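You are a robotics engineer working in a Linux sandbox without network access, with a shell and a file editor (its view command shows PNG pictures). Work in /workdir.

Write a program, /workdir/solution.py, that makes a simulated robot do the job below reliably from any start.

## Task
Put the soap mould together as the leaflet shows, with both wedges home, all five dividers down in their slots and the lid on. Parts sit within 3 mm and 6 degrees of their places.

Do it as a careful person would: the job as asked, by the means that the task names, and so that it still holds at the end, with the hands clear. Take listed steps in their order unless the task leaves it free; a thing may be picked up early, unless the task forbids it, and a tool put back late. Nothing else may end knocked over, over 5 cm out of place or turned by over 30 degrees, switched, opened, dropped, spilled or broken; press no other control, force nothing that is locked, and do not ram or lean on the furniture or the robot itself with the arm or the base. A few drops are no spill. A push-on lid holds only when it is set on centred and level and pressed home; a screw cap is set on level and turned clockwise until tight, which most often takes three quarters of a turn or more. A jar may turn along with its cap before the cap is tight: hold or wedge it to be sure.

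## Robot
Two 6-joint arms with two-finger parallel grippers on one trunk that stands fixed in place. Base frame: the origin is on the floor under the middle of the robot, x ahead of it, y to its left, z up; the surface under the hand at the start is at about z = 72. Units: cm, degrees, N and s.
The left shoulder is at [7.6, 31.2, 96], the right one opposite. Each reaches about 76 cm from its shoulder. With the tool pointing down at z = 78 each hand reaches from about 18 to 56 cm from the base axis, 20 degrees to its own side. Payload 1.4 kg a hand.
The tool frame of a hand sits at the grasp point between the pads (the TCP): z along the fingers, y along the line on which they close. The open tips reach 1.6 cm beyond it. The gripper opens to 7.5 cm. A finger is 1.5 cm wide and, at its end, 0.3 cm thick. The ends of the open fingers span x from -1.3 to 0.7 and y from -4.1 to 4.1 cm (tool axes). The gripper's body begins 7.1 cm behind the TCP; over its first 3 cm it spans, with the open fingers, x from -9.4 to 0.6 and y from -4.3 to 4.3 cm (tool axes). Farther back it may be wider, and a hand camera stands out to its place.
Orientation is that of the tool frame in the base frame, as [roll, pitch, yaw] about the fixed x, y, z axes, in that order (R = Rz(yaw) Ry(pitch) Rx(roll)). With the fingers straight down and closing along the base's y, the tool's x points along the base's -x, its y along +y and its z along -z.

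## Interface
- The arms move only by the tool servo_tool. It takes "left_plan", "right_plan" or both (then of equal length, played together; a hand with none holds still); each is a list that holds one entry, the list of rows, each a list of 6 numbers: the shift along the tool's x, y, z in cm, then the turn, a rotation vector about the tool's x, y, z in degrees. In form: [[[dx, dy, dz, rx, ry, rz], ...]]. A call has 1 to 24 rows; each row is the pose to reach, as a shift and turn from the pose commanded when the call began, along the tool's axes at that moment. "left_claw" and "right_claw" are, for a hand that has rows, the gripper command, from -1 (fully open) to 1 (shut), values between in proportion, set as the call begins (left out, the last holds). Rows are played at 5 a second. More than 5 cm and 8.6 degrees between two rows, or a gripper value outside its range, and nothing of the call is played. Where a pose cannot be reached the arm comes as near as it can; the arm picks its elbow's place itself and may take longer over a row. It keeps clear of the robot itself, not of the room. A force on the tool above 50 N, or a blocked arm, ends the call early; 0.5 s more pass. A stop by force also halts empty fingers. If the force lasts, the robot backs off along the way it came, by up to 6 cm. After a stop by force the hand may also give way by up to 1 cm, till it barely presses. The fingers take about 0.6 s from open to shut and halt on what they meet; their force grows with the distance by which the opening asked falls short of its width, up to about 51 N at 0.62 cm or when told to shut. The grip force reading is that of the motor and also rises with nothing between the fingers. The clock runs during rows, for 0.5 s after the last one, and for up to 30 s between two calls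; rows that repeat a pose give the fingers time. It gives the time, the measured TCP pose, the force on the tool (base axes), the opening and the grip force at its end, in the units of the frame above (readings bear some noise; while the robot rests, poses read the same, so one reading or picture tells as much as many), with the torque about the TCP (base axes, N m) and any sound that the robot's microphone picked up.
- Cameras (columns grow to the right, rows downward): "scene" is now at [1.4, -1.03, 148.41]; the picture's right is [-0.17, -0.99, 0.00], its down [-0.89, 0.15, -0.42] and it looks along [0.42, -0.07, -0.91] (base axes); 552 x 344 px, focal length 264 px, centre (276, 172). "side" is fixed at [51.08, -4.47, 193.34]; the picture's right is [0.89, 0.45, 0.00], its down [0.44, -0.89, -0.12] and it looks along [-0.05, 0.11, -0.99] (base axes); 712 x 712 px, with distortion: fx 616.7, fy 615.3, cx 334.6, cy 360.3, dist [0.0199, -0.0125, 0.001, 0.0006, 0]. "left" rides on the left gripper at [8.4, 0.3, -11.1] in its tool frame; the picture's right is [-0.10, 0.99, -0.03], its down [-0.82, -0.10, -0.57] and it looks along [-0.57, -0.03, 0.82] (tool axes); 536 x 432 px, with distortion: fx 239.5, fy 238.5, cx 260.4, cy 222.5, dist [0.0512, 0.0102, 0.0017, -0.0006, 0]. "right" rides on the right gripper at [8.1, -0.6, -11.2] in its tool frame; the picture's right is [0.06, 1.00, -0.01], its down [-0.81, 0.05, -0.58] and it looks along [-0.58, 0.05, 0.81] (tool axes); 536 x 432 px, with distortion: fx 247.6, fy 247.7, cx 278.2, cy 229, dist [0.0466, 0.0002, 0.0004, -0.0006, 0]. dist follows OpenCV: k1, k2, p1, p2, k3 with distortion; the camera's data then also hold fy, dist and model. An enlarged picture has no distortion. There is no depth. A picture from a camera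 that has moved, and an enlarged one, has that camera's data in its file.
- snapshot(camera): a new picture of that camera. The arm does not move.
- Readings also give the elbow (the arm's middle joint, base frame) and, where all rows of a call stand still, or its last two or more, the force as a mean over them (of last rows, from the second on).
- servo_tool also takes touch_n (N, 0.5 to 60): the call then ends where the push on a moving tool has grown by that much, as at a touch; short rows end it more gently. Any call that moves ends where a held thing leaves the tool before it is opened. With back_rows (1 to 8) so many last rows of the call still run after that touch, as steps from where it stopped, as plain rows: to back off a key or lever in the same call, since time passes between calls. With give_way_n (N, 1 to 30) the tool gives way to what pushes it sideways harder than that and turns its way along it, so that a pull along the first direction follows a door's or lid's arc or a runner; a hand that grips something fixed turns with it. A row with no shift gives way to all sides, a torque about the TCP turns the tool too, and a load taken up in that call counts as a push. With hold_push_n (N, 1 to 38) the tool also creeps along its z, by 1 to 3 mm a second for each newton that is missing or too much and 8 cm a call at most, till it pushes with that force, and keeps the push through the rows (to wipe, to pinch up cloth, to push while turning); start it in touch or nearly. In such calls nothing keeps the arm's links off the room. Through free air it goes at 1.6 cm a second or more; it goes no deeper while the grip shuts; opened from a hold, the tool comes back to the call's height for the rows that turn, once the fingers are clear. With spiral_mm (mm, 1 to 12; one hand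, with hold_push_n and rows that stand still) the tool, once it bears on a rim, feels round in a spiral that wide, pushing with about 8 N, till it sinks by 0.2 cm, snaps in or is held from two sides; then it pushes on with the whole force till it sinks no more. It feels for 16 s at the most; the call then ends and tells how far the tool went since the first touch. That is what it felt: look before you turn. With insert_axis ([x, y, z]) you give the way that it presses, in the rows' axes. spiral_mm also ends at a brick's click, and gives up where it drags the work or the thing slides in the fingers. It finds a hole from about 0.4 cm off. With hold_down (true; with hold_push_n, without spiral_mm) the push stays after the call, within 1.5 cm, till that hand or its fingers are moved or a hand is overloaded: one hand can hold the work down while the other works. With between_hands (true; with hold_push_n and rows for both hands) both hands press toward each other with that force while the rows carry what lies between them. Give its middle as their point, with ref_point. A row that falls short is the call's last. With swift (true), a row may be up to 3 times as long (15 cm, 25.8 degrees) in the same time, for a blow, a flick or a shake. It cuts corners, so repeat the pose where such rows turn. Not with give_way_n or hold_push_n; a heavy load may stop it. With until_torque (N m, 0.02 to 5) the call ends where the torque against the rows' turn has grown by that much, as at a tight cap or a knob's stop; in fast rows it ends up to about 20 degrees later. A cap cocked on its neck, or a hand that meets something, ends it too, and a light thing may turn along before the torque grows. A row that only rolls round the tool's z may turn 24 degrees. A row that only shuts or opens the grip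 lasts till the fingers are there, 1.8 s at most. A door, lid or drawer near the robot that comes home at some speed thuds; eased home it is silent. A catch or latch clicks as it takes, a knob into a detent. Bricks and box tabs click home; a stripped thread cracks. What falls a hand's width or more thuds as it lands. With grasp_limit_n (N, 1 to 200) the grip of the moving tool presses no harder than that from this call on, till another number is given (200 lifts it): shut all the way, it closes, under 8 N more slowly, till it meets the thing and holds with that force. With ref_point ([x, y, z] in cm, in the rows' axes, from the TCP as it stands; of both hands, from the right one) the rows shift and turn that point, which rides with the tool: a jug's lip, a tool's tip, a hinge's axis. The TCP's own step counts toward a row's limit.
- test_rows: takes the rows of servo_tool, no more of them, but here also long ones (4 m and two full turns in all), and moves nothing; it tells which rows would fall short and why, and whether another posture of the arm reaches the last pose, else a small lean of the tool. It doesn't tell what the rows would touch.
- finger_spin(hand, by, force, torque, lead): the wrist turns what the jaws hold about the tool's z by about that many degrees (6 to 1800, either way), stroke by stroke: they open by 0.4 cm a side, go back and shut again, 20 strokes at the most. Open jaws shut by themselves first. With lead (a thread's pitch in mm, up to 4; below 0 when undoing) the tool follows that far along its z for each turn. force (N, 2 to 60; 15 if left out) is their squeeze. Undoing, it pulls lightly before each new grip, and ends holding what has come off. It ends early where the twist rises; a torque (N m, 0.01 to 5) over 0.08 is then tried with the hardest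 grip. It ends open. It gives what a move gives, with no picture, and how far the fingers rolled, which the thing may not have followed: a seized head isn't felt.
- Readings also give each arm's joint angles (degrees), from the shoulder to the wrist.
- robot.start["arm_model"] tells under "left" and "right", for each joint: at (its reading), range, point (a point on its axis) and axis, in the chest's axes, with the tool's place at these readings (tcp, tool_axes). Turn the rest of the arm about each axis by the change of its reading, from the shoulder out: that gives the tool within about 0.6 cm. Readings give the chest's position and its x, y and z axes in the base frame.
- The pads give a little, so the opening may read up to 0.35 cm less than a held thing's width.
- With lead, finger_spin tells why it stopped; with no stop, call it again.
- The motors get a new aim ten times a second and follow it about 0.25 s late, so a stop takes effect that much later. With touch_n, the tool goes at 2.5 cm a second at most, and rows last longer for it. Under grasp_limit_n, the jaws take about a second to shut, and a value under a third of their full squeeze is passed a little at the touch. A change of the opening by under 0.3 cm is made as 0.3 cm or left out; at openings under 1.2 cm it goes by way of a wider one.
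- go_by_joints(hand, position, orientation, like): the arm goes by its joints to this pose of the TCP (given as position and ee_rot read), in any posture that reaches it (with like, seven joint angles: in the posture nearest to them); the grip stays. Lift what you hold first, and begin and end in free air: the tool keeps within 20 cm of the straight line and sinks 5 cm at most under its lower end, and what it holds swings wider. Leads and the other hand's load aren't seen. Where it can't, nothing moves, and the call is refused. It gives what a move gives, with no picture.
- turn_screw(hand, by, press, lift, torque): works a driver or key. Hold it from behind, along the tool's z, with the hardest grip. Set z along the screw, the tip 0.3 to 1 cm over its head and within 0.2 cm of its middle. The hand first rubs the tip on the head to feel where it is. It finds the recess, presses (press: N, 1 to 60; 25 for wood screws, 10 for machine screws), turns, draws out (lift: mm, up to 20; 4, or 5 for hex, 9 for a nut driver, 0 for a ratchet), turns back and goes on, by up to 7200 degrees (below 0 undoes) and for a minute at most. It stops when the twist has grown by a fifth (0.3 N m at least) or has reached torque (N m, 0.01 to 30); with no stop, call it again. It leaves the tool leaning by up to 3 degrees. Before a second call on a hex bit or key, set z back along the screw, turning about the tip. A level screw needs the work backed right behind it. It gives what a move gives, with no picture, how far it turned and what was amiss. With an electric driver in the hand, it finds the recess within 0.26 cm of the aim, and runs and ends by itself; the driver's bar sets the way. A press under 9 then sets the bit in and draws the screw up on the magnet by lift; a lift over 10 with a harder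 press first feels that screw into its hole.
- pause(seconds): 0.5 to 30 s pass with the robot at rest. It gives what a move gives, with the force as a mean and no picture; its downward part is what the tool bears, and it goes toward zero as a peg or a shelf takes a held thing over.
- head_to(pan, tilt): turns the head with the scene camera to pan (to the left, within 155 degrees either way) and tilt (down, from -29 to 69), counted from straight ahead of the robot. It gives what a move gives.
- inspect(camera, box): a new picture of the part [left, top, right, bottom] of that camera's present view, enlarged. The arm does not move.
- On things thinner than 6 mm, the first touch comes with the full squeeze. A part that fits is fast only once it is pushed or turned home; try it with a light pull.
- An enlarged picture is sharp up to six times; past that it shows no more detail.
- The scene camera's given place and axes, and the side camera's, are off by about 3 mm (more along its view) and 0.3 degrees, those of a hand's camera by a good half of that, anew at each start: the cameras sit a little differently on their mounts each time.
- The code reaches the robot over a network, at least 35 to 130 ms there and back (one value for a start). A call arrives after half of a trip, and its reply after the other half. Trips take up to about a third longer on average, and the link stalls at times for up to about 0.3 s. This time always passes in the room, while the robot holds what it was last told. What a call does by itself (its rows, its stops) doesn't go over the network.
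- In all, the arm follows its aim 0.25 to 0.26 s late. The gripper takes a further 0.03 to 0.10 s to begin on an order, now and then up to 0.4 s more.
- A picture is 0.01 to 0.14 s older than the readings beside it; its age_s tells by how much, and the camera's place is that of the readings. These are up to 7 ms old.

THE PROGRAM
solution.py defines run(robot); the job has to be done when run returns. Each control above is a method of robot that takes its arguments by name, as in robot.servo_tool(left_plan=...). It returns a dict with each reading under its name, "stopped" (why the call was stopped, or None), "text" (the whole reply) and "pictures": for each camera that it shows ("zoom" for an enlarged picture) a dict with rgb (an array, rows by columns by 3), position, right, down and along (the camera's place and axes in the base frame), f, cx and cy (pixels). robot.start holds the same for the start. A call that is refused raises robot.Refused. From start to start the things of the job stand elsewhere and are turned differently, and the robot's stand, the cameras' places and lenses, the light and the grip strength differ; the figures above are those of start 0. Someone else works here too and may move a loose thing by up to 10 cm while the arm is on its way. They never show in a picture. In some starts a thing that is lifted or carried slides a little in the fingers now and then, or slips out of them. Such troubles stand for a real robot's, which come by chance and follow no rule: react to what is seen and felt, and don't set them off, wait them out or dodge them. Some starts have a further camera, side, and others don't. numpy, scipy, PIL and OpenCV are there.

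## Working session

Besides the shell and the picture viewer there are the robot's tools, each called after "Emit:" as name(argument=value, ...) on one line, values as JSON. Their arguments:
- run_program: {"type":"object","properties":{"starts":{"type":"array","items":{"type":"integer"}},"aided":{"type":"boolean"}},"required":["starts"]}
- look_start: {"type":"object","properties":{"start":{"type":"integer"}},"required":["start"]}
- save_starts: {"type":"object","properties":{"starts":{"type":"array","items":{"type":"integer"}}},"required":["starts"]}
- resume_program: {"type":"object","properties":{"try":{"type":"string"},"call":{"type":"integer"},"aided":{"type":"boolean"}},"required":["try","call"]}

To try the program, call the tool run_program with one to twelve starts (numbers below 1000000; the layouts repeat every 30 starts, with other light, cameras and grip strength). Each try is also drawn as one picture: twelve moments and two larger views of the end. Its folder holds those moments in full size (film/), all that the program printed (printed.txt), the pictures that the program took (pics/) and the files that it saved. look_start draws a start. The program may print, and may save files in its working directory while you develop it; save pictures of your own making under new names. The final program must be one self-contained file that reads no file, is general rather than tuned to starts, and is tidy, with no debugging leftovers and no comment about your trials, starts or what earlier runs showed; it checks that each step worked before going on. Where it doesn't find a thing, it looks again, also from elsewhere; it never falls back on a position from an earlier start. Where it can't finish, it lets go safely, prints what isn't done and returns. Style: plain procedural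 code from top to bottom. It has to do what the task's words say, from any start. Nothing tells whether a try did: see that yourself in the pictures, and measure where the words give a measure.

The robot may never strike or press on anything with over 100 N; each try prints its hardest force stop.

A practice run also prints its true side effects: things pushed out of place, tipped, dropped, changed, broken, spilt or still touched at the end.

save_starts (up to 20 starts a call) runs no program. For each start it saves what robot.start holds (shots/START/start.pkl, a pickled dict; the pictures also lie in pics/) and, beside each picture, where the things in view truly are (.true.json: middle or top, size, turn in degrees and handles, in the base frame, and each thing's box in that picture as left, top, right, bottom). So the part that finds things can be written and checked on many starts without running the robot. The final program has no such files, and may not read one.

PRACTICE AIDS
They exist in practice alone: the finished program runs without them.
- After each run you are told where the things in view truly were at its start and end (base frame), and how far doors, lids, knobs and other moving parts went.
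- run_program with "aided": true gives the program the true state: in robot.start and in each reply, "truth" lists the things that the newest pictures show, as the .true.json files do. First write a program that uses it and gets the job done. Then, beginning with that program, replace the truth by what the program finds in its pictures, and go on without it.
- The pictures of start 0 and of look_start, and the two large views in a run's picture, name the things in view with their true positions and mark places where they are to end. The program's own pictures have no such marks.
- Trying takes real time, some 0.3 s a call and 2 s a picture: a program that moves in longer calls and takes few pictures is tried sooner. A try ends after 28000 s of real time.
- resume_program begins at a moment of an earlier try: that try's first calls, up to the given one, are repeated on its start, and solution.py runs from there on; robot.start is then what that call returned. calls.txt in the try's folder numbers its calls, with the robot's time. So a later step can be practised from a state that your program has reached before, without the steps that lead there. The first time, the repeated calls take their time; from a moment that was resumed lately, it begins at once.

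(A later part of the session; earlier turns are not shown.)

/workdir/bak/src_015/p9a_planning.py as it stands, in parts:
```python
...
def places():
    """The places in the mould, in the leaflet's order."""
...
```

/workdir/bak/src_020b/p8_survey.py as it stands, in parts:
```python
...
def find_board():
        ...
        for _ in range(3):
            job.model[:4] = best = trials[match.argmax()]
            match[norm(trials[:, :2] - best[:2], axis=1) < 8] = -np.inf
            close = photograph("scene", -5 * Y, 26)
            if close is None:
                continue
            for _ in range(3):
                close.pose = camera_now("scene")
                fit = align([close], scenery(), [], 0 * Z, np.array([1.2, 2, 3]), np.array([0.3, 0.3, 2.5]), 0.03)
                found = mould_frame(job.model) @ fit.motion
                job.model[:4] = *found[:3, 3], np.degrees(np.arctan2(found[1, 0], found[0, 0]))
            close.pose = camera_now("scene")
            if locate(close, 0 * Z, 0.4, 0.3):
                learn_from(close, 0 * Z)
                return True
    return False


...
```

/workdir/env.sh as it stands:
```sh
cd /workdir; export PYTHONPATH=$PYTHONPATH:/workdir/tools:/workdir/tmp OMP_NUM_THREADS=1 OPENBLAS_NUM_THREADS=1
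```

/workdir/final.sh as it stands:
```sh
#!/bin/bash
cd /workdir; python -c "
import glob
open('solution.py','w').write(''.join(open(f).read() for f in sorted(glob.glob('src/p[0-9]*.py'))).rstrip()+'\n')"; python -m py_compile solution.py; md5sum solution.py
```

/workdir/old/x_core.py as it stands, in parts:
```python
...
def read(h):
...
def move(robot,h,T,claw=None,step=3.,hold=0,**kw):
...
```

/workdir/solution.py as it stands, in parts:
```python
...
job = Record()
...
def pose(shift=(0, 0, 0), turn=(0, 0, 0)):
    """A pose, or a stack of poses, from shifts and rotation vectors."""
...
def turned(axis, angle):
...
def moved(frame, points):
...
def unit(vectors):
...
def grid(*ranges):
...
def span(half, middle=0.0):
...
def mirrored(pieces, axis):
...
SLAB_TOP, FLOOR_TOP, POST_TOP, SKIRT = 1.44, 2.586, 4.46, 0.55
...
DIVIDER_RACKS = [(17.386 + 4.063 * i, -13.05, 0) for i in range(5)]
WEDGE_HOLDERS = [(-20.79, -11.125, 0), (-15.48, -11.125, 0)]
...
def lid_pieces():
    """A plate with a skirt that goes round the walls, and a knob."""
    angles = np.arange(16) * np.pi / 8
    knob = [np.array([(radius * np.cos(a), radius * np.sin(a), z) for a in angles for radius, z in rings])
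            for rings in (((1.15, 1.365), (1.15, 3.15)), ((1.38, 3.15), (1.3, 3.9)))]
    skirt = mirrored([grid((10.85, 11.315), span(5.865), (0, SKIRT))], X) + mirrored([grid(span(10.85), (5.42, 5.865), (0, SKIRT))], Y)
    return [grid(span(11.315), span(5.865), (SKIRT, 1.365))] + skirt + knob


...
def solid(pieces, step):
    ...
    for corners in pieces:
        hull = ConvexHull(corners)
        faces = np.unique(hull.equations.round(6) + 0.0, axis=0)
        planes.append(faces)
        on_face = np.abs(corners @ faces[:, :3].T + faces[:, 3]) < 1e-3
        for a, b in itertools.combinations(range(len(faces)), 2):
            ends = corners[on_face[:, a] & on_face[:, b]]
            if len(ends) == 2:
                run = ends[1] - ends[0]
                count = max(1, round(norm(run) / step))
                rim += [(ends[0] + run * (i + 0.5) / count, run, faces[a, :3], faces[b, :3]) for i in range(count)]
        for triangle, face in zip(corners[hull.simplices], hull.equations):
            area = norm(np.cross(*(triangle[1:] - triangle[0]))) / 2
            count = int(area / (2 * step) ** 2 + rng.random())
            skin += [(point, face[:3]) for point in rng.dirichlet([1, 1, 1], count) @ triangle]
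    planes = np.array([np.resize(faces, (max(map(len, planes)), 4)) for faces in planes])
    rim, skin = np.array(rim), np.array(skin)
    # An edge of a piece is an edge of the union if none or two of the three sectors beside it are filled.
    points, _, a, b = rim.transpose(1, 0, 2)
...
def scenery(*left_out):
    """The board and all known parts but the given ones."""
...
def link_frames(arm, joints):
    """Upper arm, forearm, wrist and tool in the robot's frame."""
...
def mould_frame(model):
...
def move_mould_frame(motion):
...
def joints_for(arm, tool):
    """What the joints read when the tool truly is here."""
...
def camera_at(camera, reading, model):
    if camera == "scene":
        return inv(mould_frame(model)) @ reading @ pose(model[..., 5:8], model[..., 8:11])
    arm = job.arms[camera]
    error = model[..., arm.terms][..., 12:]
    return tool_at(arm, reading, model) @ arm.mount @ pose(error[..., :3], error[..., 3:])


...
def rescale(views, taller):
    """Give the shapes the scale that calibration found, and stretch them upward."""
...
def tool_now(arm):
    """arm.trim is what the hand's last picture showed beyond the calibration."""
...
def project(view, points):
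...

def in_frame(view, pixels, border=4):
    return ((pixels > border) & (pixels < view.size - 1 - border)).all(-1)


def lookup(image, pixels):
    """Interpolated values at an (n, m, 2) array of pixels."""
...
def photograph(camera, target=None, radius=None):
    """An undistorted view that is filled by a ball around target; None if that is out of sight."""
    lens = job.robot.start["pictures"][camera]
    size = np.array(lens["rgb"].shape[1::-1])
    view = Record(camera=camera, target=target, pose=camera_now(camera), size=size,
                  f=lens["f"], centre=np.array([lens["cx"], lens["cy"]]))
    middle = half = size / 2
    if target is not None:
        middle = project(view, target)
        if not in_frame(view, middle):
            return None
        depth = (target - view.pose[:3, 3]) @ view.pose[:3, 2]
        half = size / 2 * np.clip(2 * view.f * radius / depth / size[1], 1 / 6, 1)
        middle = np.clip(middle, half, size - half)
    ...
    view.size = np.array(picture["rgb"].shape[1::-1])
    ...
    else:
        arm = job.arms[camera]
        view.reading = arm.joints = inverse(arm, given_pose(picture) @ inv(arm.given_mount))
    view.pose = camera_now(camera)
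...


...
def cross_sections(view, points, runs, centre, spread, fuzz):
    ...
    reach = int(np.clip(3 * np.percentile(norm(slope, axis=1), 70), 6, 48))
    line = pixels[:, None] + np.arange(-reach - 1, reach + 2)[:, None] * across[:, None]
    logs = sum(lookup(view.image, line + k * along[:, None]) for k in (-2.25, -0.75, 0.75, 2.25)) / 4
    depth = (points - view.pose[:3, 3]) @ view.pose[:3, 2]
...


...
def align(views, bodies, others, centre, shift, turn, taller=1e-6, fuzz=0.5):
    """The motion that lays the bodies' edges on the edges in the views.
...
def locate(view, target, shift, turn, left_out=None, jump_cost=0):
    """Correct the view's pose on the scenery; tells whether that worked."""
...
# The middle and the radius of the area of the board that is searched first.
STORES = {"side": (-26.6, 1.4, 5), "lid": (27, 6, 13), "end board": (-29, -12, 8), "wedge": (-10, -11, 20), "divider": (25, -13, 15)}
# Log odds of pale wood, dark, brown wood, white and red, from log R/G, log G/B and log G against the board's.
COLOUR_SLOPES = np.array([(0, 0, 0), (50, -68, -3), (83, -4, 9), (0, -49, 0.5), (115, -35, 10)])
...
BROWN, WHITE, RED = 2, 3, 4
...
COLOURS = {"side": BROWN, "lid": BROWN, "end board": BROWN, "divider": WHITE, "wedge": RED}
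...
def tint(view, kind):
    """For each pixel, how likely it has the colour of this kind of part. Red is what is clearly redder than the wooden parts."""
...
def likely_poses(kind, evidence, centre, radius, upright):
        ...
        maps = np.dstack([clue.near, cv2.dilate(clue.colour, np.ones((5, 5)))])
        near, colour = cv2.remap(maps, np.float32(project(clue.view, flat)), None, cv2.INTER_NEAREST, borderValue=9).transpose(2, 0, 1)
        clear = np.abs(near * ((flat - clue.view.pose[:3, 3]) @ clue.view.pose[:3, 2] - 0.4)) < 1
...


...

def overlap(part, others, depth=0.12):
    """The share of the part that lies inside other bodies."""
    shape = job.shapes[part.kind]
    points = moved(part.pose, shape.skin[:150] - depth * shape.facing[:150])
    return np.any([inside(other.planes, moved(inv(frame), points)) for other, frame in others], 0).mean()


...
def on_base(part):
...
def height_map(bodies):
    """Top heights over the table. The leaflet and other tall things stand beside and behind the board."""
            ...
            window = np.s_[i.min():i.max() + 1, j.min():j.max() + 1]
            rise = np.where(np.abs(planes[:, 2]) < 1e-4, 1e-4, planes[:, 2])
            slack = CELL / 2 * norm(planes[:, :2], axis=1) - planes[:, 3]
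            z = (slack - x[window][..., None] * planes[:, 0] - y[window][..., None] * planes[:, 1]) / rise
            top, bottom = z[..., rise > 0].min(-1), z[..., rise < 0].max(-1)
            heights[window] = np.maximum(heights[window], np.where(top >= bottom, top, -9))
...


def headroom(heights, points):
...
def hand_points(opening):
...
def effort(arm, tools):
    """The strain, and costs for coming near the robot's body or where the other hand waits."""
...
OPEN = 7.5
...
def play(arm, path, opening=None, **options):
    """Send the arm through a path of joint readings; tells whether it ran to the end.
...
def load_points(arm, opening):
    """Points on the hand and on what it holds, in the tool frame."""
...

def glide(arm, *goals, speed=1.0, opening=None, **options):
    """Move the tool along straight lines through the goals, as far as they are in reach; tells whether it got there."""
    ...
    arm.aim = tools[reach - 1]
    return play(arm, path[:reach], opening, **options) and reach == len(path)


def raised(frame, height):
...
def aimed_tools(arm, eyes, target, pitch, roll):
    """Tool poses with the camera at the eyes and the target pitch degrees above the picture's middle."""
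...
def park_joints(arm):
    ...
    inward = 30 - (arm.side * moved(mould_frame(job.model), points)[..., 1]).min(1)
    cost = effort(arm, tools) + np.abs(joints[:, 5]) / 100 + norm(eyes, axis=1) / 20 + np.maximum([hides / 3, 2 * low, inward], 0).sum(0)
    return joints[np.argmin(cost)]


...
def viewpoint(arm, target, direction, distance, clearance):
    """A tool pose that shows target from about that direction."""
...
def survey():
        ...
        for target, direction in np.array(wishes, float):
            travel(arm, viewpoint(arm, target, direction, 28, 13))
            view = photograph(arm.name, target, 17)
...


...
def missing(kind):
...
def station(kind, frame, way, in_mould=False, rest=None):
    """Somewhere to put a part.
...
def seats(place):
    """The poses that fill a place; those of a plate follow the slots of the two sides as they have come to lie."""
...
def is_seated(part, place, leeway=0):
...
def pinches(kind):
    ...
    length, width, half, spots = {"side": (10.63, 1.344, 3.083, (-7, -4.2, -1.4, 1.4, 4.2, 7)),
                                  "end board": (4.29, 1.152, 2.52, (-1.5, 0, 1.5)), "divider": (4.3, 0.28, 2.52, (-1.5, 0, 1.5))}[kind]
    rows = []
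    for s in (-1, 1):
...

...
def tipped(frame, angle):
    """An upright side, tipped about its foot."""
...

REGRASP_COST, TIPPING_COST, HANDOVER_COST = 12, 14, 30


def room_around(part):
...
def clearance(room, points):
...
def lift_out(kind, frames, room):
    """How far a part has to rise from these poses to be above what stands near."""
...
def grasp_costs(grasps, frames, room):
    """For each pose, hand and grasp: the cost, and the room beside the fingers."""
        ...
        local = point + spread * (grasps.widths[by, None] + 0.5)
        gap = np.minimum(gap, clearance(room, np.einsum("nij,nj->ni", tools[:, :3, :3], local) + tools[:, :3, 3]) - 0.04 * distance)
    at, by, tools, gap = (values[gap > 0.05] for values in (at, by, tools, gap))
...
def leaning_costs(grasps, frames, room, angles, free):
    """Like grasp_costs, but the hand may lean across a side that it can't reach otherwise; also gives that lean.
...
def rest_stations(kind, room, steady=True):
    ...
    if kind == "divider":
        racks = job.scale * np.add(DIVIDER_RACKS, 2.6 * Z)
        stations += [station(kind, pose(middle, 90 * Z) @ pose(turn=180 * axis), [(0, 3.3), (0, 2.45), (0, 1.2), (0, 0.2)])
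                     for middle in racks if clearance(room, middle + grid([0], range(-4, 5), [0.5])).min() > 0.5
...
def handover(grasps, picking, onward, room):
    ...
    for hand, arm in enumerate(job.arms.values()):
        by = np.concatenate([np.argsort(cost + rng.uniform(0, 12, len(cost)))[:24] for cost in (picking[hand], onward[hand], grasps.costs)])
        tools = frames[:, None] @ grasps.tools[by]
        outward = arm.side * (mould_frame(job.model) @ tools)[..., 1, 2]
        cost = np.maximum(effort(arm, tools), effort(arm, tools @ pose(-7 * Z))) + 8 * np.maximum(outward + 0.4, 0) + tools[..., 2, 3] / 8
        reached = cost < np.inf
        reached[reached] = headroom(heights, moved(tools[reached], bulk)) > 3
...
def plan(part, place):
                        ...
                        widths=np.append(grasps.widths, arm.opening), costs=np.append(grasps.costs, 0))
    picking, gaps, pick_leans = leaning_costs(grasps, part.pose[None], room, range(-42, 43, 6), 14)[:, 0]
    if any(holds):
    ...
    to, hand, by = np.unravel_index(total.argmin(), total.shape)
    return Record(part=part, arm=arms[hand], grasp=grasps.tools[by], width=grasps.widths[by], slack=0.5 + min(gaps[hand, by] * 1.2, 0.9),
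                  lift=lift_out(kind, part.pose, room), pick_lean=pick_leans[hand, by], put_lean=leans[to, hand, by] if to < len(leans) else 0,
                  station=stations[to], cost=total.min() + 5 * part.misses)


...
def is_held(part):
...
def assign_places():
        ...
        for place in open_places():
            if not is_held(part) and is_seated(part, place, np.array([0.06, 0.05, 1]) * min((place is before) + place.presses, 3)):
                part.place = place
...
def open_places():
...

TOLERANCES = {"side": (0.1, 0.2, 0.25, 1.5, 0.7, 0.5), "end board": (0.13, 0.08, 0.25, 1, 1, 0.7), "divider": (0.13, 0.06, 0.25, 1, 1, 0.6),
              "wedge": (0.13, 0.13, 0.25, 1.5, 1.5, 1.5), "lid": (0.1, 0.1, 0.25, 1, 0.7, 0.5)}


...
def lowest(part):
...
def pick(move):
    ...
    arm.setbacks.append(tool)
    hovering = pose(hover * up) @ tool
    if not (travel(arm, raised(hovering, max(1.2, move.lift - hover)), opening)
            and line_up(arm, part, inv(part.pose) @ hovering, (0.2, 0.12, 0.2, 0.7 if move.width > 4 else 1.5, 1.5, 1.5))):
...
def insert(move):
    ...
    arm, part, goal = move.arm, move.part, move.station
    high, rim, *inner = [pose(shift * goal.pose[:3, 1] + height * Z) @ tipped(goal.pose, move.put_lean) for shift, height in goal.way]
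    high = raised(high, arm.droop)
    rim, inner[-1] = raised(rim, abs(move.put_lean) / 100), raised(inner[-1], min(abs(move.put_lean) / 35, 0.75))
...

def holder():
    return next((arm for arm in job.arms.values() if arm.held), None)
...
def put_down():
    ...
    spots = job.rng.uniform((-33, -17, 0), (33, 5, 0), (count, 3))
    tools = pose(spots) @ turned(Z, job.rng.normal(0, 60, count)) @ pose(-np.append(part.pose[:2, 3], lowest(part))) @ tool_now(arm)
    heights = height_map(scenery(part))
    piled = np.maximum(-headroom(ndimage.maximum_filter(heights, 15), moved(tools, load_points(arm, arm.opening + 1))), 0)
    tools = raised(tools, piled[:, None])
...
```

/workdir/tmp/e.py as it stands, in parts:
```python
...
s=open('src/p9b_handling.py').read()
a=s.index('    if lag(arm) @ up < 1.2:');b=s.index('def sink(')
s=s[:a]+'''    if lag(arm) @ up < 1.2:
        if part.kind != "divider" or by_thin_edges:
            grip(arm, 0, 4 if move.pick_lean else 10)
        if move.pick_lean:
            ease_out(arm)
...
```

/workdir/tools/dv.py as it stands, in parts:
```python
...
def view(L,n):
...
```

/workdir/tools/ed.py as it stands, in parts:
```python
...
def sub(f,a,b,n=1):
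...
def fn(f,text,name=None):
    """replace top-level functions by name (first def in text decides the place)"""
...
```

```bash
. /workdir/env.sh; cd /workdir/src; awk 'length>120 && length<=130 {print substr(FILENAME,1,3)":"FNR":"$0}' p*.py
```

```text
p5_:20:    return np.concatenate([cv2.remap(image, c, None, cv2.INTER_LINEAR, borderMode=cv2.BORDER_REPLICATE) for c in chunks])
p5_:44:    picture = job.robot.inspect(camera=camera, box=[*map(float, middle - half), *map(float, middle + half)])["pictures"]["zoom"]
p5_:63:        bodies += [(shape, inv(mould_frame(job.model)) @ frame) for shape, frame in zip(job.links, link_frames(arm, arm.joints))]
p5_:78:        ray, piece = np.nonzero((((centres - eye) ** 2).sum(1) - along ** 2 < radii ** 2) & (at_eye.max(1) > around_lens))
p5_:101:    kept = kept[job.rng.permutation(np.unique(project(view, points[kept]) // 4 @ (1, 1000), return_index=True)[1])[:most]]
p5_:147:            place = np.arange(1 - s.reach, s.reach) + peak * (before - after) / np.minimum(2 * (before - 2 * at + after), -1e-6)
p6_:25:    """For each pixel, how likely it has the colour of this kind of part. Red is what is clearly redder than the wooden parts."""
p6_:32:        wooden = [moved(part.pose, job.shapes[part.kind].skin[:100]) for part in job.parts if COLOURS[part.kind] == BROWN]
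p6_:63:                near = a * np.float32((x - view.centre[0]) / view.f) + (b * np.float32((y - view.centre[1]) / view.f) + c)
p6_:87:    return Record(view=view, colour=np.minimum(tint(view, kind), np.where(alike > 0.99 * near, np.float32(0.3), 1)), near=near,
p6_:110:             edge * np.maximum(1 - distance / np.float32(1.5 + 1.5 * blur * clue.scale), 0), clear[:, n:], np.abs(contour), edge)
p6_:129:    middles = spots.reshape(-1, 3)[rng.choice(len(weight), count, p=weight / weight.sum())] + rng.normal(0, 0.3, (count, 3))
p6_:162:            steps = job.rng.normal(size=(len(frames), 8 + 400 // keep, 6)) * np.repeat([blur, np.degrees(blur / radius)], 3)
p6_:191:    views = [view for view in views if in_frame(view, project(view, moved(part.pose, job.shapes[part.kind].rim[:20]))).any()]
p7_:98:    lengths = norm(steps[:, :3], axis=1) / 4.2, norm(steps[:, 3:], axis=1) / 7.8, np.abs(np.diff(path, axis=0)).max(1) / 12
p7_:147:    """The corners, as joint readings, of a short path to goal that stays above everything; None if all would hit something."""
p8_:10:        job.arms[name] = Record(name=name, side=side, shoulder=np.array([6.0, 30 * side, 96]), terms=slice(first, first + 18),
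p8_:66:    cost = effort(arm, tools) + 5 * norm(directions - unit(np.array(direction, float)), axis=1) + 3 * np.maximum(-gap, 0)
p8_:73:    pale = np.vstack([grid(np.linspace(-12, 12, 7), (-11, -15, -19), [0]), grid((-14, 14.5), np.linspace(-8, 8, 5), [0]),
p8_:94:            move_mould_frame(align([close], scenery(), [], 0 * Z, np.array([1.2, 2, 3]), np.array([0.3, 0.3, 2.5]), 0.03).motion)
p8_:117:        wishes = (((0, -2, 2), (0.3 * s, -0.6, 1)), ((0, -2, 2), (0.8 * s, -0.3, 1)), ((4 * s, -9, 1), (-0.4 * s, -0.5, 1)),
p8_:118:                  ((21 * s, -9, 2), (-0.5 * s, -0.2, 1)), ((23 * s, 0, 2), (0, -0.5, 1)), ((23 * s, -10, 2), (0.25 * s, -0.3, 1)))
p8_:129:                fit = align([view], scenery(), [], target, 0.5, 0.5, 0.04 if abs(target[0]) < 10 and len(views) < 3 else 1e-6)
p9a:4:SYMMETRIES = {"side": [0 * X, Y], "end board": [0 * X, X, Y, Z], "divider": [0 * X, X, Y, Z], "wedge": [0 * X], "lid": [0 * X, Z]}
p9a:6:MISFIT_LIMITS = {"side": (0.33, 0.24, 4), "end board": (0.55, 0.24, 15), "divider": (0.55, 0.24, 15), "wedge": (0.33, 0.22, 5.5),
p9a:38:    sides = sorted((part.pose[:2, 3] for part in job.parts if part.kind == "side" and part.place), key=lambda middle: middle[1])
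p9a:55:    return norm(off[top, :2].mean(0)), max(abs(off[:, 2].mean()), off[:, 2].max() - 0.15), norm(difference(part.pose, frame)[3:])
p9a:63:    """Where a part can be pinched: point, closing axis, width, cost, and the rough way of the fingers, if it matters."""
p9a:65:        return ([((0, 0, z), turned(Z, yaw)[:3, 0], 2.7, 3 * (z - 2.3), -Z) for yaw in range(0, 180, 15) for z in (2.3, 2.8, 3.3)]
p9a:82:            rows += [((x, 0, s * (half - depth)), Y, width, cost + 3 * (2.5 - depth), -s * Z) for depth in (2.5, 1.9, 1.3)]
p9a:193:        costs, gaps = grasp_costs(Record(kind=grasps.kind, tools=tools, widths=widths, costs=grasps.costs), frames, room)
p9a:216:        stations += [station(kind, pose(middle, 90 * Z) @ pose(turn=180 * axis), [(0, 3.3), (0, 2.45), (0, 1.2), (0, 0.2)])
p9a:258:    meeting.next_grasp, meeting.next_width = (values[chosen[1 - hand, take]] for values in (grasps.tools, grasps.widths))
p9a:263:    """The next move on the part's cheapest way to a place or, with no place, down onto the board; None if there is no way.
p9a:279:        costs, _, leans = leaning_costs(grasps, seats(place), room, range(-42, 43, 6) if place is job.places[0] else [0], 42)
p9b:6:    if view is None or not (locate(view, target, 0.45, 0.6, left_out, 0.09) or locate(view, target, 1.1, 1.5, left_out, 0.09)):
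p9b:86:        if part is measured or is_held(part) or (part.place and missing("lid")) or norm(part.pose[:2, 3] - centre[:2]) > radius:
p9b:124:        guesses = [place.pose for place in open_places() if place.kind == kind and norm(place.pose[:3, 3] - centre) < radius]
p9b:225:    hover = (moved(part.pose, job.shapes[part.kind].rim) @ up).max() + 0.8 - (moved(tool, hand_points(opening + 1)) @ up).min()
p9b:231:            and line_up(arm, part, inv(part.pose) @ hovering, (0.2, 0.12, 0.2, 0.7 if move.width > 4 else 1.5, 1.5, 1.5))):
p9b:313:        upright = raised(upright, max(0, part.pose[2, 3] + 0.3 - moved(upright, hand_points(opening + 0.9))[:, 2].min()))
p9b:372:    """Push a part with the fingertips: down by depth from one of the spots, then along shift. Tells whether that was done."""
p9b:388:    Tells whether that was done. The soft arm gives way under the load, so each short step starts from where the hand has got to.
p9b:390:    spots = job.scale * np.vstack([holder + grid(range(-1, 2), (2, 2.4, 2.9, 3.5), (0.5, 1.2)) for holder in WEDGE_HOLDERS])
p9b:428:    blocked = (-0.3 - headroom(room.heights, moved(way, np.vstack([shape.rim[:120], shape.skin[:60]])))).clip(0, 1).sum(0)
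p9c:8:    """Bring the held part to a station, planning anew where it has slid or doesn't go in; tells whether it was set down."""
p9c:47:    piled = np.maximum(-headroom(ndimage.maximum_filter(heights, 15), moved(tools, load_points(arm, arm.opening + 1))), 0)
p9c:73:    """Measure a part that was handled; tells whether it was seen. The mould shows best from both sides, with the hands parked."""
p9c:95:    too_far = place.kind == "side" and not on_base(part) and (not move or abs(move.pick_lean) + 6 * move.part.misses > 24)
```

```bash
. /workdir/env.sh; cd /workdir; cp solution.py bak/final_034.py; cat > tmp/tidy.py <<'E'
from ed import *
sub('p2','''    skirt = mirrored([grid((10.85, 11.315), span(5.865), (0, SKIRT))], X) + mirrored([grid(span(10.85), (5.42, 5.865), (0, SKIRT))], Y)
''','''    skirt = mirrored([grid((10.85, 11.315), span(5.865), (0, SKIRT))], X)
    skirt += mirrored([grid(span(10.85), (5.42, 5.865), (0, SKIRT))], Y)
''')
sub('p2','''                run = ends[1] - ends[0]
                count = max(1, round(norm(run) / step))
                rim += [(ends[0] + run * (i + 0.5) / count, run, faces[a, :3], faces[b, :3]) for i in range(count)]''','''                edge = ends[1] - ends[0]
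                count = max(1, round(norm(edge) / step))
                rim += [(ends[0] + edge * (i + 0.5) / count, edge, faces[a, :3], faces[b, :3]) for i in range(count)]''')
# p5
sub('p5','''def in_frame(view, pixels, border=4):
    return ((pixels > border) & (pixels < view.size - 1 - border)).all(-1)''','''def in_frame(view, pixels):
    return ((pixels > 4) & (pixels < view.size - 5)).all(-1)''')
sub('p5','''    return np.concatenate([cv2.remap(image, c, None, cv2.INTER_LINEAR, borderMode=cv2.BORDER_REPLICATE) for c in chunks])''',
'''    return np.concatenate([cv2.remap(image, chunk, None, cv2.INTER_LINEAR, borderMode=cv2.BORDER_REPLICATE)
                           for chunk in chunks])''')
sub('p5','''    picture = job.robot.inspect(camera=camera, box=[*map(float, middle - half), *map(float, middle + half)])["pictures"]["zoom"]''',
'''    box = np.append(middle - half, middle + half).tolist()
    picture = job.robot.inspect(camera=camera, box=box)["pictures"]["zoom"]''')
sub('p5','''        bodies += [(shape, inv(mould_frame(job.model)) @ frame) for shape, frame in zip(job.links, link_frames(arm, arm.joints))]''',
'''        bodies += zip(job.links, inv(mould_frame(job.model)) @ np.array(link_frames(arm, arm.joints)))''')
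sub('p5','''        ray, piece = np.nonzero((((centres - eye) ** 2).sum(1) - along ** 2 < radii ** 2) & (at_eye.max(1) > around_lens))''',
'''        grazed = ((centres - eye) ** 2).sum(1) - along ** 2 < radii ** 2
        ray, piece = np.nonzero(grazed & (at_eye.max(1) > around_lens))''')
sub('p5','''    kept = kept[job.rng.permutation(np.unique(project(view, points[kept]) // 4 @ (1, 1000), return_index=True)[1])[:most]]''',
'''    _, apart = np.unique(project(view, points[kept]) // 4 @ (1, 1000), return_index=True)
    kept = kept[job.rng.permutation(apart)[:most]]''')
sub('p5','''    line = pixels[:, None] + np.arange(-reach - 1, reach + 2)[:, None] * across[:, None]
    logs = sum(lookup(view.image, line + k''','''    lines = pixels[:, None] + np.arange(-reach - 1, reach + 2)[:, None] * across[:, None]
    logs = sum(lookup(view.image, lines + k''')
sub('p5','''            place = np.arange(1 - s.reach, s.reach) + peak * (before - after) / np.minimum(2 * (before - 2 * at + after), -1e-6)''',
'''            curvature = np.minimum(2 * (before - 2 * at + after), -1e-6)
            place = np.arange(1 - s.reach, s.reach) + peak * (before - after) / curvature''')
# p6
sub('p6','''"end board": (-29, -12, 8), "wedge": (-10, -11, 20), "divider"''','''"end board": (-29, -12, 8), "wedge": (-10, -11, 20),
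          "divider"''')
sub('p6','''    """For each pixel, how likely it has the colour of this kind of part. Red is what is clearly redder than the wooden parts."""''',
'''    """For each pixel, how likely it has this kind's colour. Red is what is clearly redder than the wooden parts."""''')
sub('p6','''        wooden = [moved(part.pose, job.shapes[part.kind].skin[:100]) for part in job.parts if COLOURS[part.kind] == BROWN]''',
'''        wooden = [moved(part.pose, job.shapes[part.kind].skin[:100])
                  for part in job.parts if COLOURS[part.kind] == BROWN]''')
sub('p6','''                near = a * np.float32((x - view.centre[0]) / view.f) + (b * np.float32((y - view.centre[1]) / view.f) + c)''',
'''                x, y = np.float32((x - view.centre[0]) / view.f), np.float32((y - view.centre[1]) / view.f)
                near = a * x + (b * y + c)''')
sub('p6','''    return Record(view=view, colour=np.minimum(tint(view, kind), np.where(alike > 0.99 * near, np.float32(0.3), 1)), near=near,
                  distance=np.array(distance), scale=''','''    colour = np.minimum(tint(view, kind), np.where(alike > 0.99 * near, np.float32(0.3), 1))
    return Record(view=view, colour=colour, near=near, distance=np.array(distance),
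                  scale=''')
sub('p6','''             edge * np.maximum(1 - distance / np.float32(1.5 + 1.5 * blur * clue.scale), 0), clear[:, n:], np.abs(contour), edge)''',
'''             edge * np.maximum(1 - distance / np.float32(1.5 + 1.5 * blur * clue.scale), 0),
             clear[:, n:], np.abs(contour), edge)''')
sub('p6','''        near, colour = cv2.remap(maps, np.float32(project(clue.view, flat)), None, cv2.INTER_NEAREST, borderValue=9).transpose(2, 0, 1)''',
'''        pixels = np.float32(project(clue.view, flat))
        near, colour = cv2.remap(maps, pixels, None, cv2.INTER_NEAREST, borderValue=9).transpose(2, 0, 1)''')
sub('p6','''p=weight / weight.sum())] + rng.normal(0, 0.3, (count, 3))''','''p=weight / weight.sum())]
    middles += rng.normal(0, 0.3, (count, 3))''')
sub('p6','''            steps = job.rng.normal(size=(len(frames), 8 + 400 // keep, 6)) * np.repeat(''','''            steps = job.rng.normal(size=(len(frames), 8 + 400 // keep, 6))
            steps *= np.repeat(''')
sub('p6','def overlap(part, others, depth=0.12):','def overlap(part, others):')
sub('p6','shape.skin[:150] - depth * shape.facing','shape.skin[:150] - 0.12 * shape.facing')
# p7
sub('p7','''            rise = np.where(''','''            upward = np.where(''')
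sub('p7','''planes[:, 1]) / rise
            top, bottom = z[..., rise > 0].min(-1), z[..., rise < 0].max(-1)''','''planes[:, 1]) / upward
            top, bottom = z[..., upward > 0].min(-1), z[..., upward < 0].max(-1)''')
sub('p7','''    lengths = norm(steps[:, :3], axis=1) / 4.2, norm(steps[:, 3:], axis=1) / 7.8, np.abs(np.diff(path, axis=0)).max(1) / 12''',
'''    lengths = (norm(steps[:, :3], axis=1) / 4.2, norm(steps[:, 3:], axis=1) / 7.8,
               np.abs(np.diff(path, axis=0)).max(1) / 12)''')
sub('p7','''of a short path to goal that stays above everything; None if all would hit something."""''','''of a short path to goal that stays above everything, or None."""''')
sub('p7','def glide(arm, *goals, speed=1.0, opening=None, **options):','def glide(arm, *goals, speed=1.0):')
sub('p7','play(arm, path[:reach], opening, **options)','play(arm, path[:reach])')
# p8
sub('p8','''        job.arms[name] = Record(name=name, side=side, shoulder=np.array([6.0, 30 * side, 96]), terms=slice(first, first + 18),
                                given_mount=mount, mount=mount, trim=np.eye(4), sag=np.zeros(6), held=None, droop=0, in_step=True, setbacks=[])''',
'''        job.arms[name] = Record(name=name, side=side, shoulder=np.array([6.0, 30 * side, 96]), mount=mount,
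                                terms=slice(first, first + 18), trim=np.eye(4), sag=np.zeros(6), in_step=True,
                                held=None, droop=0, setbacks=[])''')
sub('p5','arm.given_mount','arm.mount')
sub('p8','''    cost = effort(arm, tools) + np.abs(joints[:, 5]) / 100 + norm(eyes, axis=1) / 20 + np.maximum(''','''    cost = effort(arm, tools) + np.abs(joints[:, 5]) / 100 + norm(eyes, axis=1) / 20
    cost += np.maximum(''')
fn('p8','''def viewpoint(arm, target, direction):
    """A tool pose, well above the board, that shows target from about that direction."""
    count, direction = 3000, unit(np.array(direction, float))
    directions = unit(direction + 0.3 * job.rng.normal(size=(count, 3)))
    eyes = target + directions * 28 * job.rng.uniform(1, 1.25, (count, 1))
    tools = aimed_tools(arm, eyes, target, 21, job.rng.uniform(0, 360, count))
    joints = joints_for(arm, tools)
    points = moved(tools, hand_points(OPEN)[::5])
    gap = headroom(ndimage.maximum_filter(height_map(scenery()), 31), points)
    gap = np.minimum(gap - 3, points[..., 2].min(1) - 13)
    cost = effort(arm, tools) + 5 * norm(directions - direction, axis=1) + 3 * np.maximum(-gap, 0)
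    return tools[np.argmin(cost + np.abs(joints - arm.joints).max(1) / 100)]
''')
sub('p8','viewpoint(arm, target, direction, 28, 13)','viewpoint(arm, target, direction)')
sub('p9b','viewpoint(arm, target, direction, 28, 13)','viewpoint(arm, target, direction)')
sub('p8','''    pale = np.vstack([grid(np.linspace(-12, 12, 7), (-11, -15, -19), [0]), grid((-14, 14.5), np.linspace(-8, 8, 5), [0]),
                      grid(''','''    pale = np.vstack([grid(np.linspace(-12, 12, 7), (-11, -15, -19), [0]),
                      grid((-14, 14.5), np.linspace(-8, 8, 5), [0]), grid(''')
sub('p8','''            move_mould_frame(align([close], scenery(), [], 0 * Z, np.array([1.2, 2, 3]), np.array([0.3, 0.3, 2.5]), 0.03).motion)''',
'''            fit = align([close], scenery(), [], 0 * Z, np.array([1.2, 2, 3]), np.array([0.3, 0.3, 2.5]), 0.03)
            move_mould_frame(fit.motion)''')
sub('p8','''        wishes = (((0, -2, 2), (0.3 * s, -0.6, 1)), ((0, -2, 2), (0.8 * s, -0.3, 1)), ((4 * s, -9, 1), (-0.4 * s, -0.5, 1)),
                  ((21 * s, -9, 2), (-0.5 * s, -0.2, 1)), ((23 * s, 0, 2), (0, -0.5, 1)), ((23 * s, -10, 2), (0.25 * s, -0.3, 1)))''',
'''        wishes = (((0, -2, 2), (0.3 * s, -0.6, 1)), ((0, -2, 2), (0.8 * s, -0.3, 1)),
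                  ((4 * s, -9, 1), (-0.4 * s, -0.5, 1)), ((21 * s, -9, 2), (-0.5 * s, -0.2, 1)),
                  ((23 * s, 0, 2), (0, -0.5, 1)), ((23 * s, -10, 2), (0.25 * s, -0.3, 1)))''')
sub('p8','''                fit = align([view], scenery(), [], target, 0.5, 0.5, 0.04 if abs(target[0]) < 10 and len(views) < 3 else 1e-6)
                rescale(views, fit.taller)''','''                taller = 0.04 if abs(target[0]) < 10 and len(views) < 3 else 1e-6
                rescale(views, align([view], scenery(), [], target, 0.5, 0.5, taller).taller)''')
# p9a
sub('p9a','''"divider": [0 * X, X, Y, Z], "wedge": [0 * X], "lid"''','''"divider": [0 * X, X, Y, Z], "wedge": [0 * X],
              "lid"''')
sub('p9a','''"divider": (0.55, 0.24, 15), "wedge": (0.33, 0.22, 5.5),
                 "lid"''','''"divider": (0.55, 0.24, 15),
                 "wedge": (0.33, 0.22, 5.5), "lid"''')
sub('p9a','''    sides = sorted((part.pose[:2, 3] for part in job.parts if part.kind == "side" and part.place), key=lambda middle: middle[1])''',
'''    sides = [part.pose[:2, 3] for part in job.parts if part.kind == "side" and part.place]
    sides.sort(key=lambda middle: middle[1])''')
sub('p9a','''    return norm(off[top, :2].mean(0)), max(abs(off[:, 2].mean()), off[:, 2].max() - 0.15), norm(''','''    proud = max(abs(off[:, 2].mean()), off[:, 2].max() - 0.15)
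    return norm(off[top, :2].mean(0)), proud, norm(''')
sub('p9a','''"""Where a part can be pinched: point, closing axis, width, cost, and the rough way of the fingers, if it matters."""''','''"""Where a part can be pinched: point, closing axis, width, cost, and the fingers' rough way, if it matters."""''')
sub('p9a','''3 * (z - 2.3), -Z) for yaw in''','''3 * (z - 2.3), -Z)
                 for yaw in''')
sub('p9a','''(-1.5, 0, 1.5)), "divider": (4.3''','''(-1.5, 0, 1.5)),
                                  "divider": (4.3''')
sub('p9a','''cost + 3 * (2.5 - depth), -s * Z) for depth in''','''cost + 3 * (2.5 - depth), -s * Z)
                     for depth in''')
sub('p9a','''        gap = np.minimum(gap, clearance(room, np.einsum("nij,nj->ni", tools[:, :3, :3], local) + tools[:, :3, 3]) - 0.04 * distance)''',
'''        placed = np.einsum("nij,nj->ni", tools[:, :3, :3], local) + tools[:, :3, 3]
        gap = np.minimum(gap, clearance(room, placed) - 0.04 * distance)''')
sub('p9a','''        costs, gaps = grasp_costs(Record(kind=grasps.kind, tools=tools, widths=widths, costs=grasps.costs), frames, room)
        options.append([costs + (angle != 0) + abs(angle) / 5 + 0.8 * max(abs(angle) - free, 0), gaps, np.full(gaps.shape, angle)])''',
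'''        leaning = Record(kind=grasps.kind, tools=tools, widths=widths, costs=grasps.costs)
        costs, gaps = grasp_costs(leaning, frames, room)
        costs += (angle != 0) + abs(angle) / 5 + 0.8 * max(abs(angle) - free, 0)
        options.append([costs, gaps, np.full(gaps.shape, angle)])''')
sub('p9a','''        racks = job.scale * np.add(DIVIDER_RACKS, 2.6 * Z)
        stations += [station(kind, pose(middle, 90 * Z) @ pose(turn=180 * axis), [(0, 3.3), (0, 2.45), (0, 1.2), (0, 0.2)])''',
'''        racks, into_rack = job.scale * np.add(DIVIDER_RACKS, 2.6 * Z), [(0, 3.3), (0, 2.45), (0, 1.2), (0, 0.2)]
        stations += [station(kind, pose(middle, 90 * Z) @ pose(turn=180 * axis), into_rack)''')
sub('p9a','''len(cost)))[:24] for cost in (picking''','''len(cost)))[:24]
                             for cost in (picking''')
sub('p9a','''effort(arm, tools @ pose(-7 * Z))) + 8 * np.maximum''','''effort(arm, tools @ pose(-7 * Z)))
        cost += 8 * np.maximum''')
sub('p9a','''    meeting.next_grasp, meeting.next_width = (values[chosen[1 - hand, take]] for values in (grasps.tools, grasps.widths))''',
'''    by = chosen[1 - hand, take]
    meeting.next_grasp, meeting.next_width = grasps.tools[by], grasps.widths[by]''')
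sub('p9a','''down onto the board; None if there is no way.

    A part that is held keeps its grasp for that move.''','''down onto the board.

    A part that is held keeps its grasp for that move. Gives None if there is no way.''')
sub('p9a','''        costs, _, leans = leaning_costs(grasps, seats(place), room, range(-42, 43, 6) if place is job.places[0] else [0], 42)''',
'''        costs, _, leans = leaning_costs(grasps, seats(place), room, LEANS if place is job.places[0] else [0], 42)''')
sub('p9a','room, range(-42, 43, 6), 14)','room, LEANS, 14)')
sub('p9a','''HANDOVER_COST = 12, 14, 30
''','''HANDOVER_COST = 12, 14, 30
LEANS = range(-42, 43, 6)
''')
sub('p9a','''    return Record(part=part, arm=arms[hand], grasp=grasps.tools[by], width=grasps.widths[by], slack=0.5 + min(gaps[hand, by] * 1.2, 0.9),
                  lift=lift_out(kind, part.pose, room), pick_lean=pick_leans[hand, by], put_lean=leans[to, hand, by] if to < len(leans) else 0,
''','''    return Record(part=part, arm=arms[hand], grasp=grasps.tools[by], width=grasps.widths[by],
                  slack=0.5 + min(gaps[hand, by] * 1.2, 0.9), lift=lift_out(kind, part.pose, room),
                  pick_lean=pick_leans[hand, by], put_lean=leans[to, hand, by] if to < len(leans) else 0,
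''')
# p9b
sub('p9b','''    if view is None or not (locate(view, target, 0.45, 0.6, left_out, 0.09) or locate(view, target, 1.1, 1.5, left_out, 0.09)):''',
'''    if view is None or not any(locate(view, target, *error, left_out, 0.09) for error in ((0.45, 0.6), (1.1, 1.5))):''')
sub('p9b','''        if part is measured or is_held(part) or (part.place and missing("lid")) or norm(part.pose[:2, 3] - centre[:2]) > radius:''',
'''        elsewhere = norm(part.pose[:2, 3] - centre[:2]) > radius
        if elsewhere or part is measured or is_held(part) or (part.place and missing("lid")):''')
sub('p9b','''            if not is_held(part) and is_seated(part, place, np.array([0.06, 0.05, 1]) * min((place is before) + place.presses, 3)):''',
'''            leeway = np.array([0.06, 0.05, 1]) * min((place is before) + place.presses, 3)
            if not is_held(part) and is_seated(part, place, leeway):''')
sub('p9b','''        guesses = [place.pose for place in open_places() if place.kind''','''        guesses = [place.pose for place in open_places()
                   if place.kind''')
sub('p9b','''"end board": (0.13, 0.08, 0.25, 1, 1, 0.7), "divider": (0.13, 0.06, 0.25, 1, 1, 0.6),
              "wedge": (0.13, 0.13, 0.25, 1.5, 1.5, 1.5), "lid"''','''"end board": (0.13, 0.08, 0.25, 1, 1, 0.7),
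              "divider": (0.13, 0.06, 0.25, 1, 1, 0.6), "wedge": (0.13, 0.13, 0.25, 1.5, 1.5, 1.5),
              "lid"''')
sub('p9b','''TOLERANCES = {''','''# How well a part is lined up before it is lowered: along and about its own axes.
TOLERANCES = {''')
sub('p9b','''    hover = (moved(part.pose, job.shapes[part.kind].rim) @ up).max() + 0.8 - (moved''','''    top = (moved(part.pose, job.shapes[part.kind].rim) @ up).max()
    hover = top + 0.8 - (moved''')
sub('p9b','''    hovering = pose(hover * up) @ tool
''','''    hovering, tolerance = pose(hover * up) @ tool, (0.2, 0.12, 0.2, 0.7 if move.width > 4 else 1.5, 1.5, 1.5)
''')
sub('p9b','''@ hovering, (0.2, 0.12, 0.2, 0.7 if move.width > 4 else 1.5, 1.5, 1.5))):''','''@ hovering, tolerance)):''')
sub('p9b','''@ tipped(goal.pose, move.put_lean) for shift, height''','''@ tipped(goal.pose, move.put_lean)
                         for shift, height''')
sub('p9b','''        upright = raised(upright, max(0, part.pose[2, 3] + 0.3 - moved(upright, hand_points(opening + 0.9))[:, 2].min()))''',
'''        tips = moved(upright, hand_points(opening + 0.9))[:, 2].min()
        upright = raised(upright, max(0, part.pose[2, 3] + 0.3 - tips))''')
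sub('p9b','''"""Push a part with the fingertips: down by depth from one of the spots, then along shift. Tells whether that was done."""''',
'''"""Push with the fingertips down by depth from one of the spots, then along shift; tells whether that was done."""''')
sub('p9b','''    Tells whether that was done. The soft arm gives way under the load, so each short step starts from where the hand has got to.''',
'''    The soft arm gives way under the load, so each short step starts from where the hand has got to.
    Tells whether a hand could pull.''')
sub('p9b','''    spots = job.scale * np.vstack([holder + grid(range(-1, 2), (2, 2.4, 2.9, 3.5), (0.5, 1.2)) for holder in WEDGE_HOLDERS])''',
'''    behind = grid(range(-1, 2), (2, 2.4, 2.9, 3.5), (0.5, 1.2))
    spots = job.scale * np.vstack([holder + behind for holder in WEDGE_HOLDERS])''')
sub('p9b','''    blocked = (-0.3 - headroom(room.heights, moved(way, np.vstack([shape.rim[:120], shape.skin[:60]])))).clip(0, 1).sum(0)''',
'''    swept = moved(way, np.vstack([shape.rim[:120], shape.skin[:60]]))
    blocked = (-0.3 - headroom(room.heights, swept)).clip(0, 1).sum(0)''')
# p9c
sub('p9c','holder()','loaded_arm()',0)
sub('p9c','''"""Bring the held part to a station, planning anew where it has slid or doesn't go in; tells whether it was set down."""''',
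'''"""Bring the held part to a station, planning anew if it slides or doesn't go in; tells whether it got there."""''')
sub('p9c','''    tools = pose(spots) @ turned(Z, job.rng.normal(0, 60, count)) @ pose(-np.append(part.pose[:2, 3], lowest(part))) @ tool_now(arm)
    heights = height_map(scenery(part))
    piled = np.maximum(-headroom(ndimage.maximum_filter(heights, 15), moved(tools, load_points(arm, arm.opening + 1))), 0)''',
'''    foot = np.append(part.pose[:2, 3], lowest(part))
    tools = pose(spots) @ turned(Z, job.rng.normal(0, 60, count)) @ pose(-foot) @ tool_now(arm)
    heights, loads = height_map(scenery(part)), moved(tools, load_points(arm, arm.opening + 1))
    piled = np.maximum(-headroom(ndimage.maximum_filter(heights, 15), loads), 0)''')
sub('p9c','''"""Measure a part that was handled; tells whether it was seen. The mould shows best from both sides, with the hands parked."""''',
'''"""Measure a part that was handled; tells whether it was seen. The mould shows best with the hands parked."""''')
sub('p9c','''    too_far = place.kind == "side" and not on_base(part) and (not move or abs(move.pick_lean) + 6 * move.part.misses > 24)''',
'''    awkward = not move or abs(move.pick_lean) + 6 * move.part.misses > 24
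    too_far = awkward and place.kind == "side" and not on_base(part)''')
E
grep -n "\.mount\|given_mount" src/p*.py; python tmp/tidy.py && ./final.sh; awk 'length>120 {print FILENAME":"FNR": "length": "$0}' src/p*.py; wc -l solution.py
```

```text
src/p4_calibration.py:41:    return tool_at(arm, reading, model) @ arm.mount @ pose(error[..., :3], error[..., 3:])
src/p5_vision.py:52:        view.reading = arm.joints = inverse(arm, given_pose(picture) @ inv(arm.given_mount))
src/p8_survey.py:11:                                given_mount=mount, mount=mount, trim=np.eye(4), sag=np.zeros(6), held=None, droop=0, in_step=True, setbacks=[])
src/p8_survey.py:27:    return cameras @ inv(arm.mount)
f0d8371636918d793c31db89f8fb1fd2  solution.py
src/p6_parts.py:199: 125:     views = [view for view in views if in_frame(view, project(view, moved(part.pose, job.shapes[part.kind].rim[:20]))).any()]
2135 solution.py
```

```bash
. /workdir/env.sh; cd /workdir; python - <<'E'
from ed import *
sub('p6','''    views = [view for view in views if in_frame(view, project(view, moved(part.pose, job.shapes[part.kind].rim[:20]))).any()]''',
'''    rim = moved(part.pose, job.shapes[part.kind].rim[:20])
    views = [view for view in views if in_frame(view, project(view, rim)).any()]''')
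E
./final.sh; cp solution.py bak/final_035.py; cp -r src bak/src_035; grep -n "holder\b" solution.py | head; grep -n "open(\|pickle\|truth\|print(" solution.py; python - <<'E'
import ast,builtins
t=ast.parse(open('/workdir/solution.py').read())
top=set()
for n in t.body:
    if isinstance(n,ast.FunctionDef): top.add(n.name)
    elif isinstance(n,ast.Assign): top|={x.id for tt in n.targets for x in ast.walk(tt) if isinstance(x,ast.Name)}
for f in t.body:
    if isinstance(f,ast.FunctionDef):
        st={n.id for n in ast.walk(f) if isinstance(n,ast.Name) and isinstance(n.ctx,ast.Store)}|{a.arg for a in ast.walk(f) if isinstance(a,ast.arg)}|{h.name for h in ast.walk(f) if isinstance(h,ast.ExceptHandler) and h.name}
        ld={n.id for n in ast.walk(f) if isinstance(n,ast.Name) and isinstance(n.ctx,ast.Load)}
        if st-ld-{'_'}: print(f.name,'unused',st-ld-{'_'})
        un=ld-st-top-set(dir(builtins))-{'np','cv2','itertools','Record','inv','norm','ndimage','ConvexHull','KDTree','Rotation'}
        if un: print(f.name,'undefined',un)
        if st&top: print(f.name,'shadows',st&top)
E
```

```text
f2ac6414d57dd2a9f715ed882657c435  solution.py
108:    holder = mirrored([grid((1.263, 1.823), span(0.583), (0, 2.97))], X) + [
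111:                         (divider_rack, DIVIDER_RACKS), (holder, WEDGE_HOLDERS)):
1927:    """Hook behind a wedge holder and turn the board a few degrees, so that the sides' racks come within reach.
1933:    spots = job.scale * np.vstack([holder + behind for holder in WEDGE_HOLDERS])
2110:        print(f"A step was broken off: {error}")
2131:        print("Not done: the work board with the mould's base wasn't found.")
2136:        print("Not done, not in place:", ", ".join(place.kind for place in open_places()))
```

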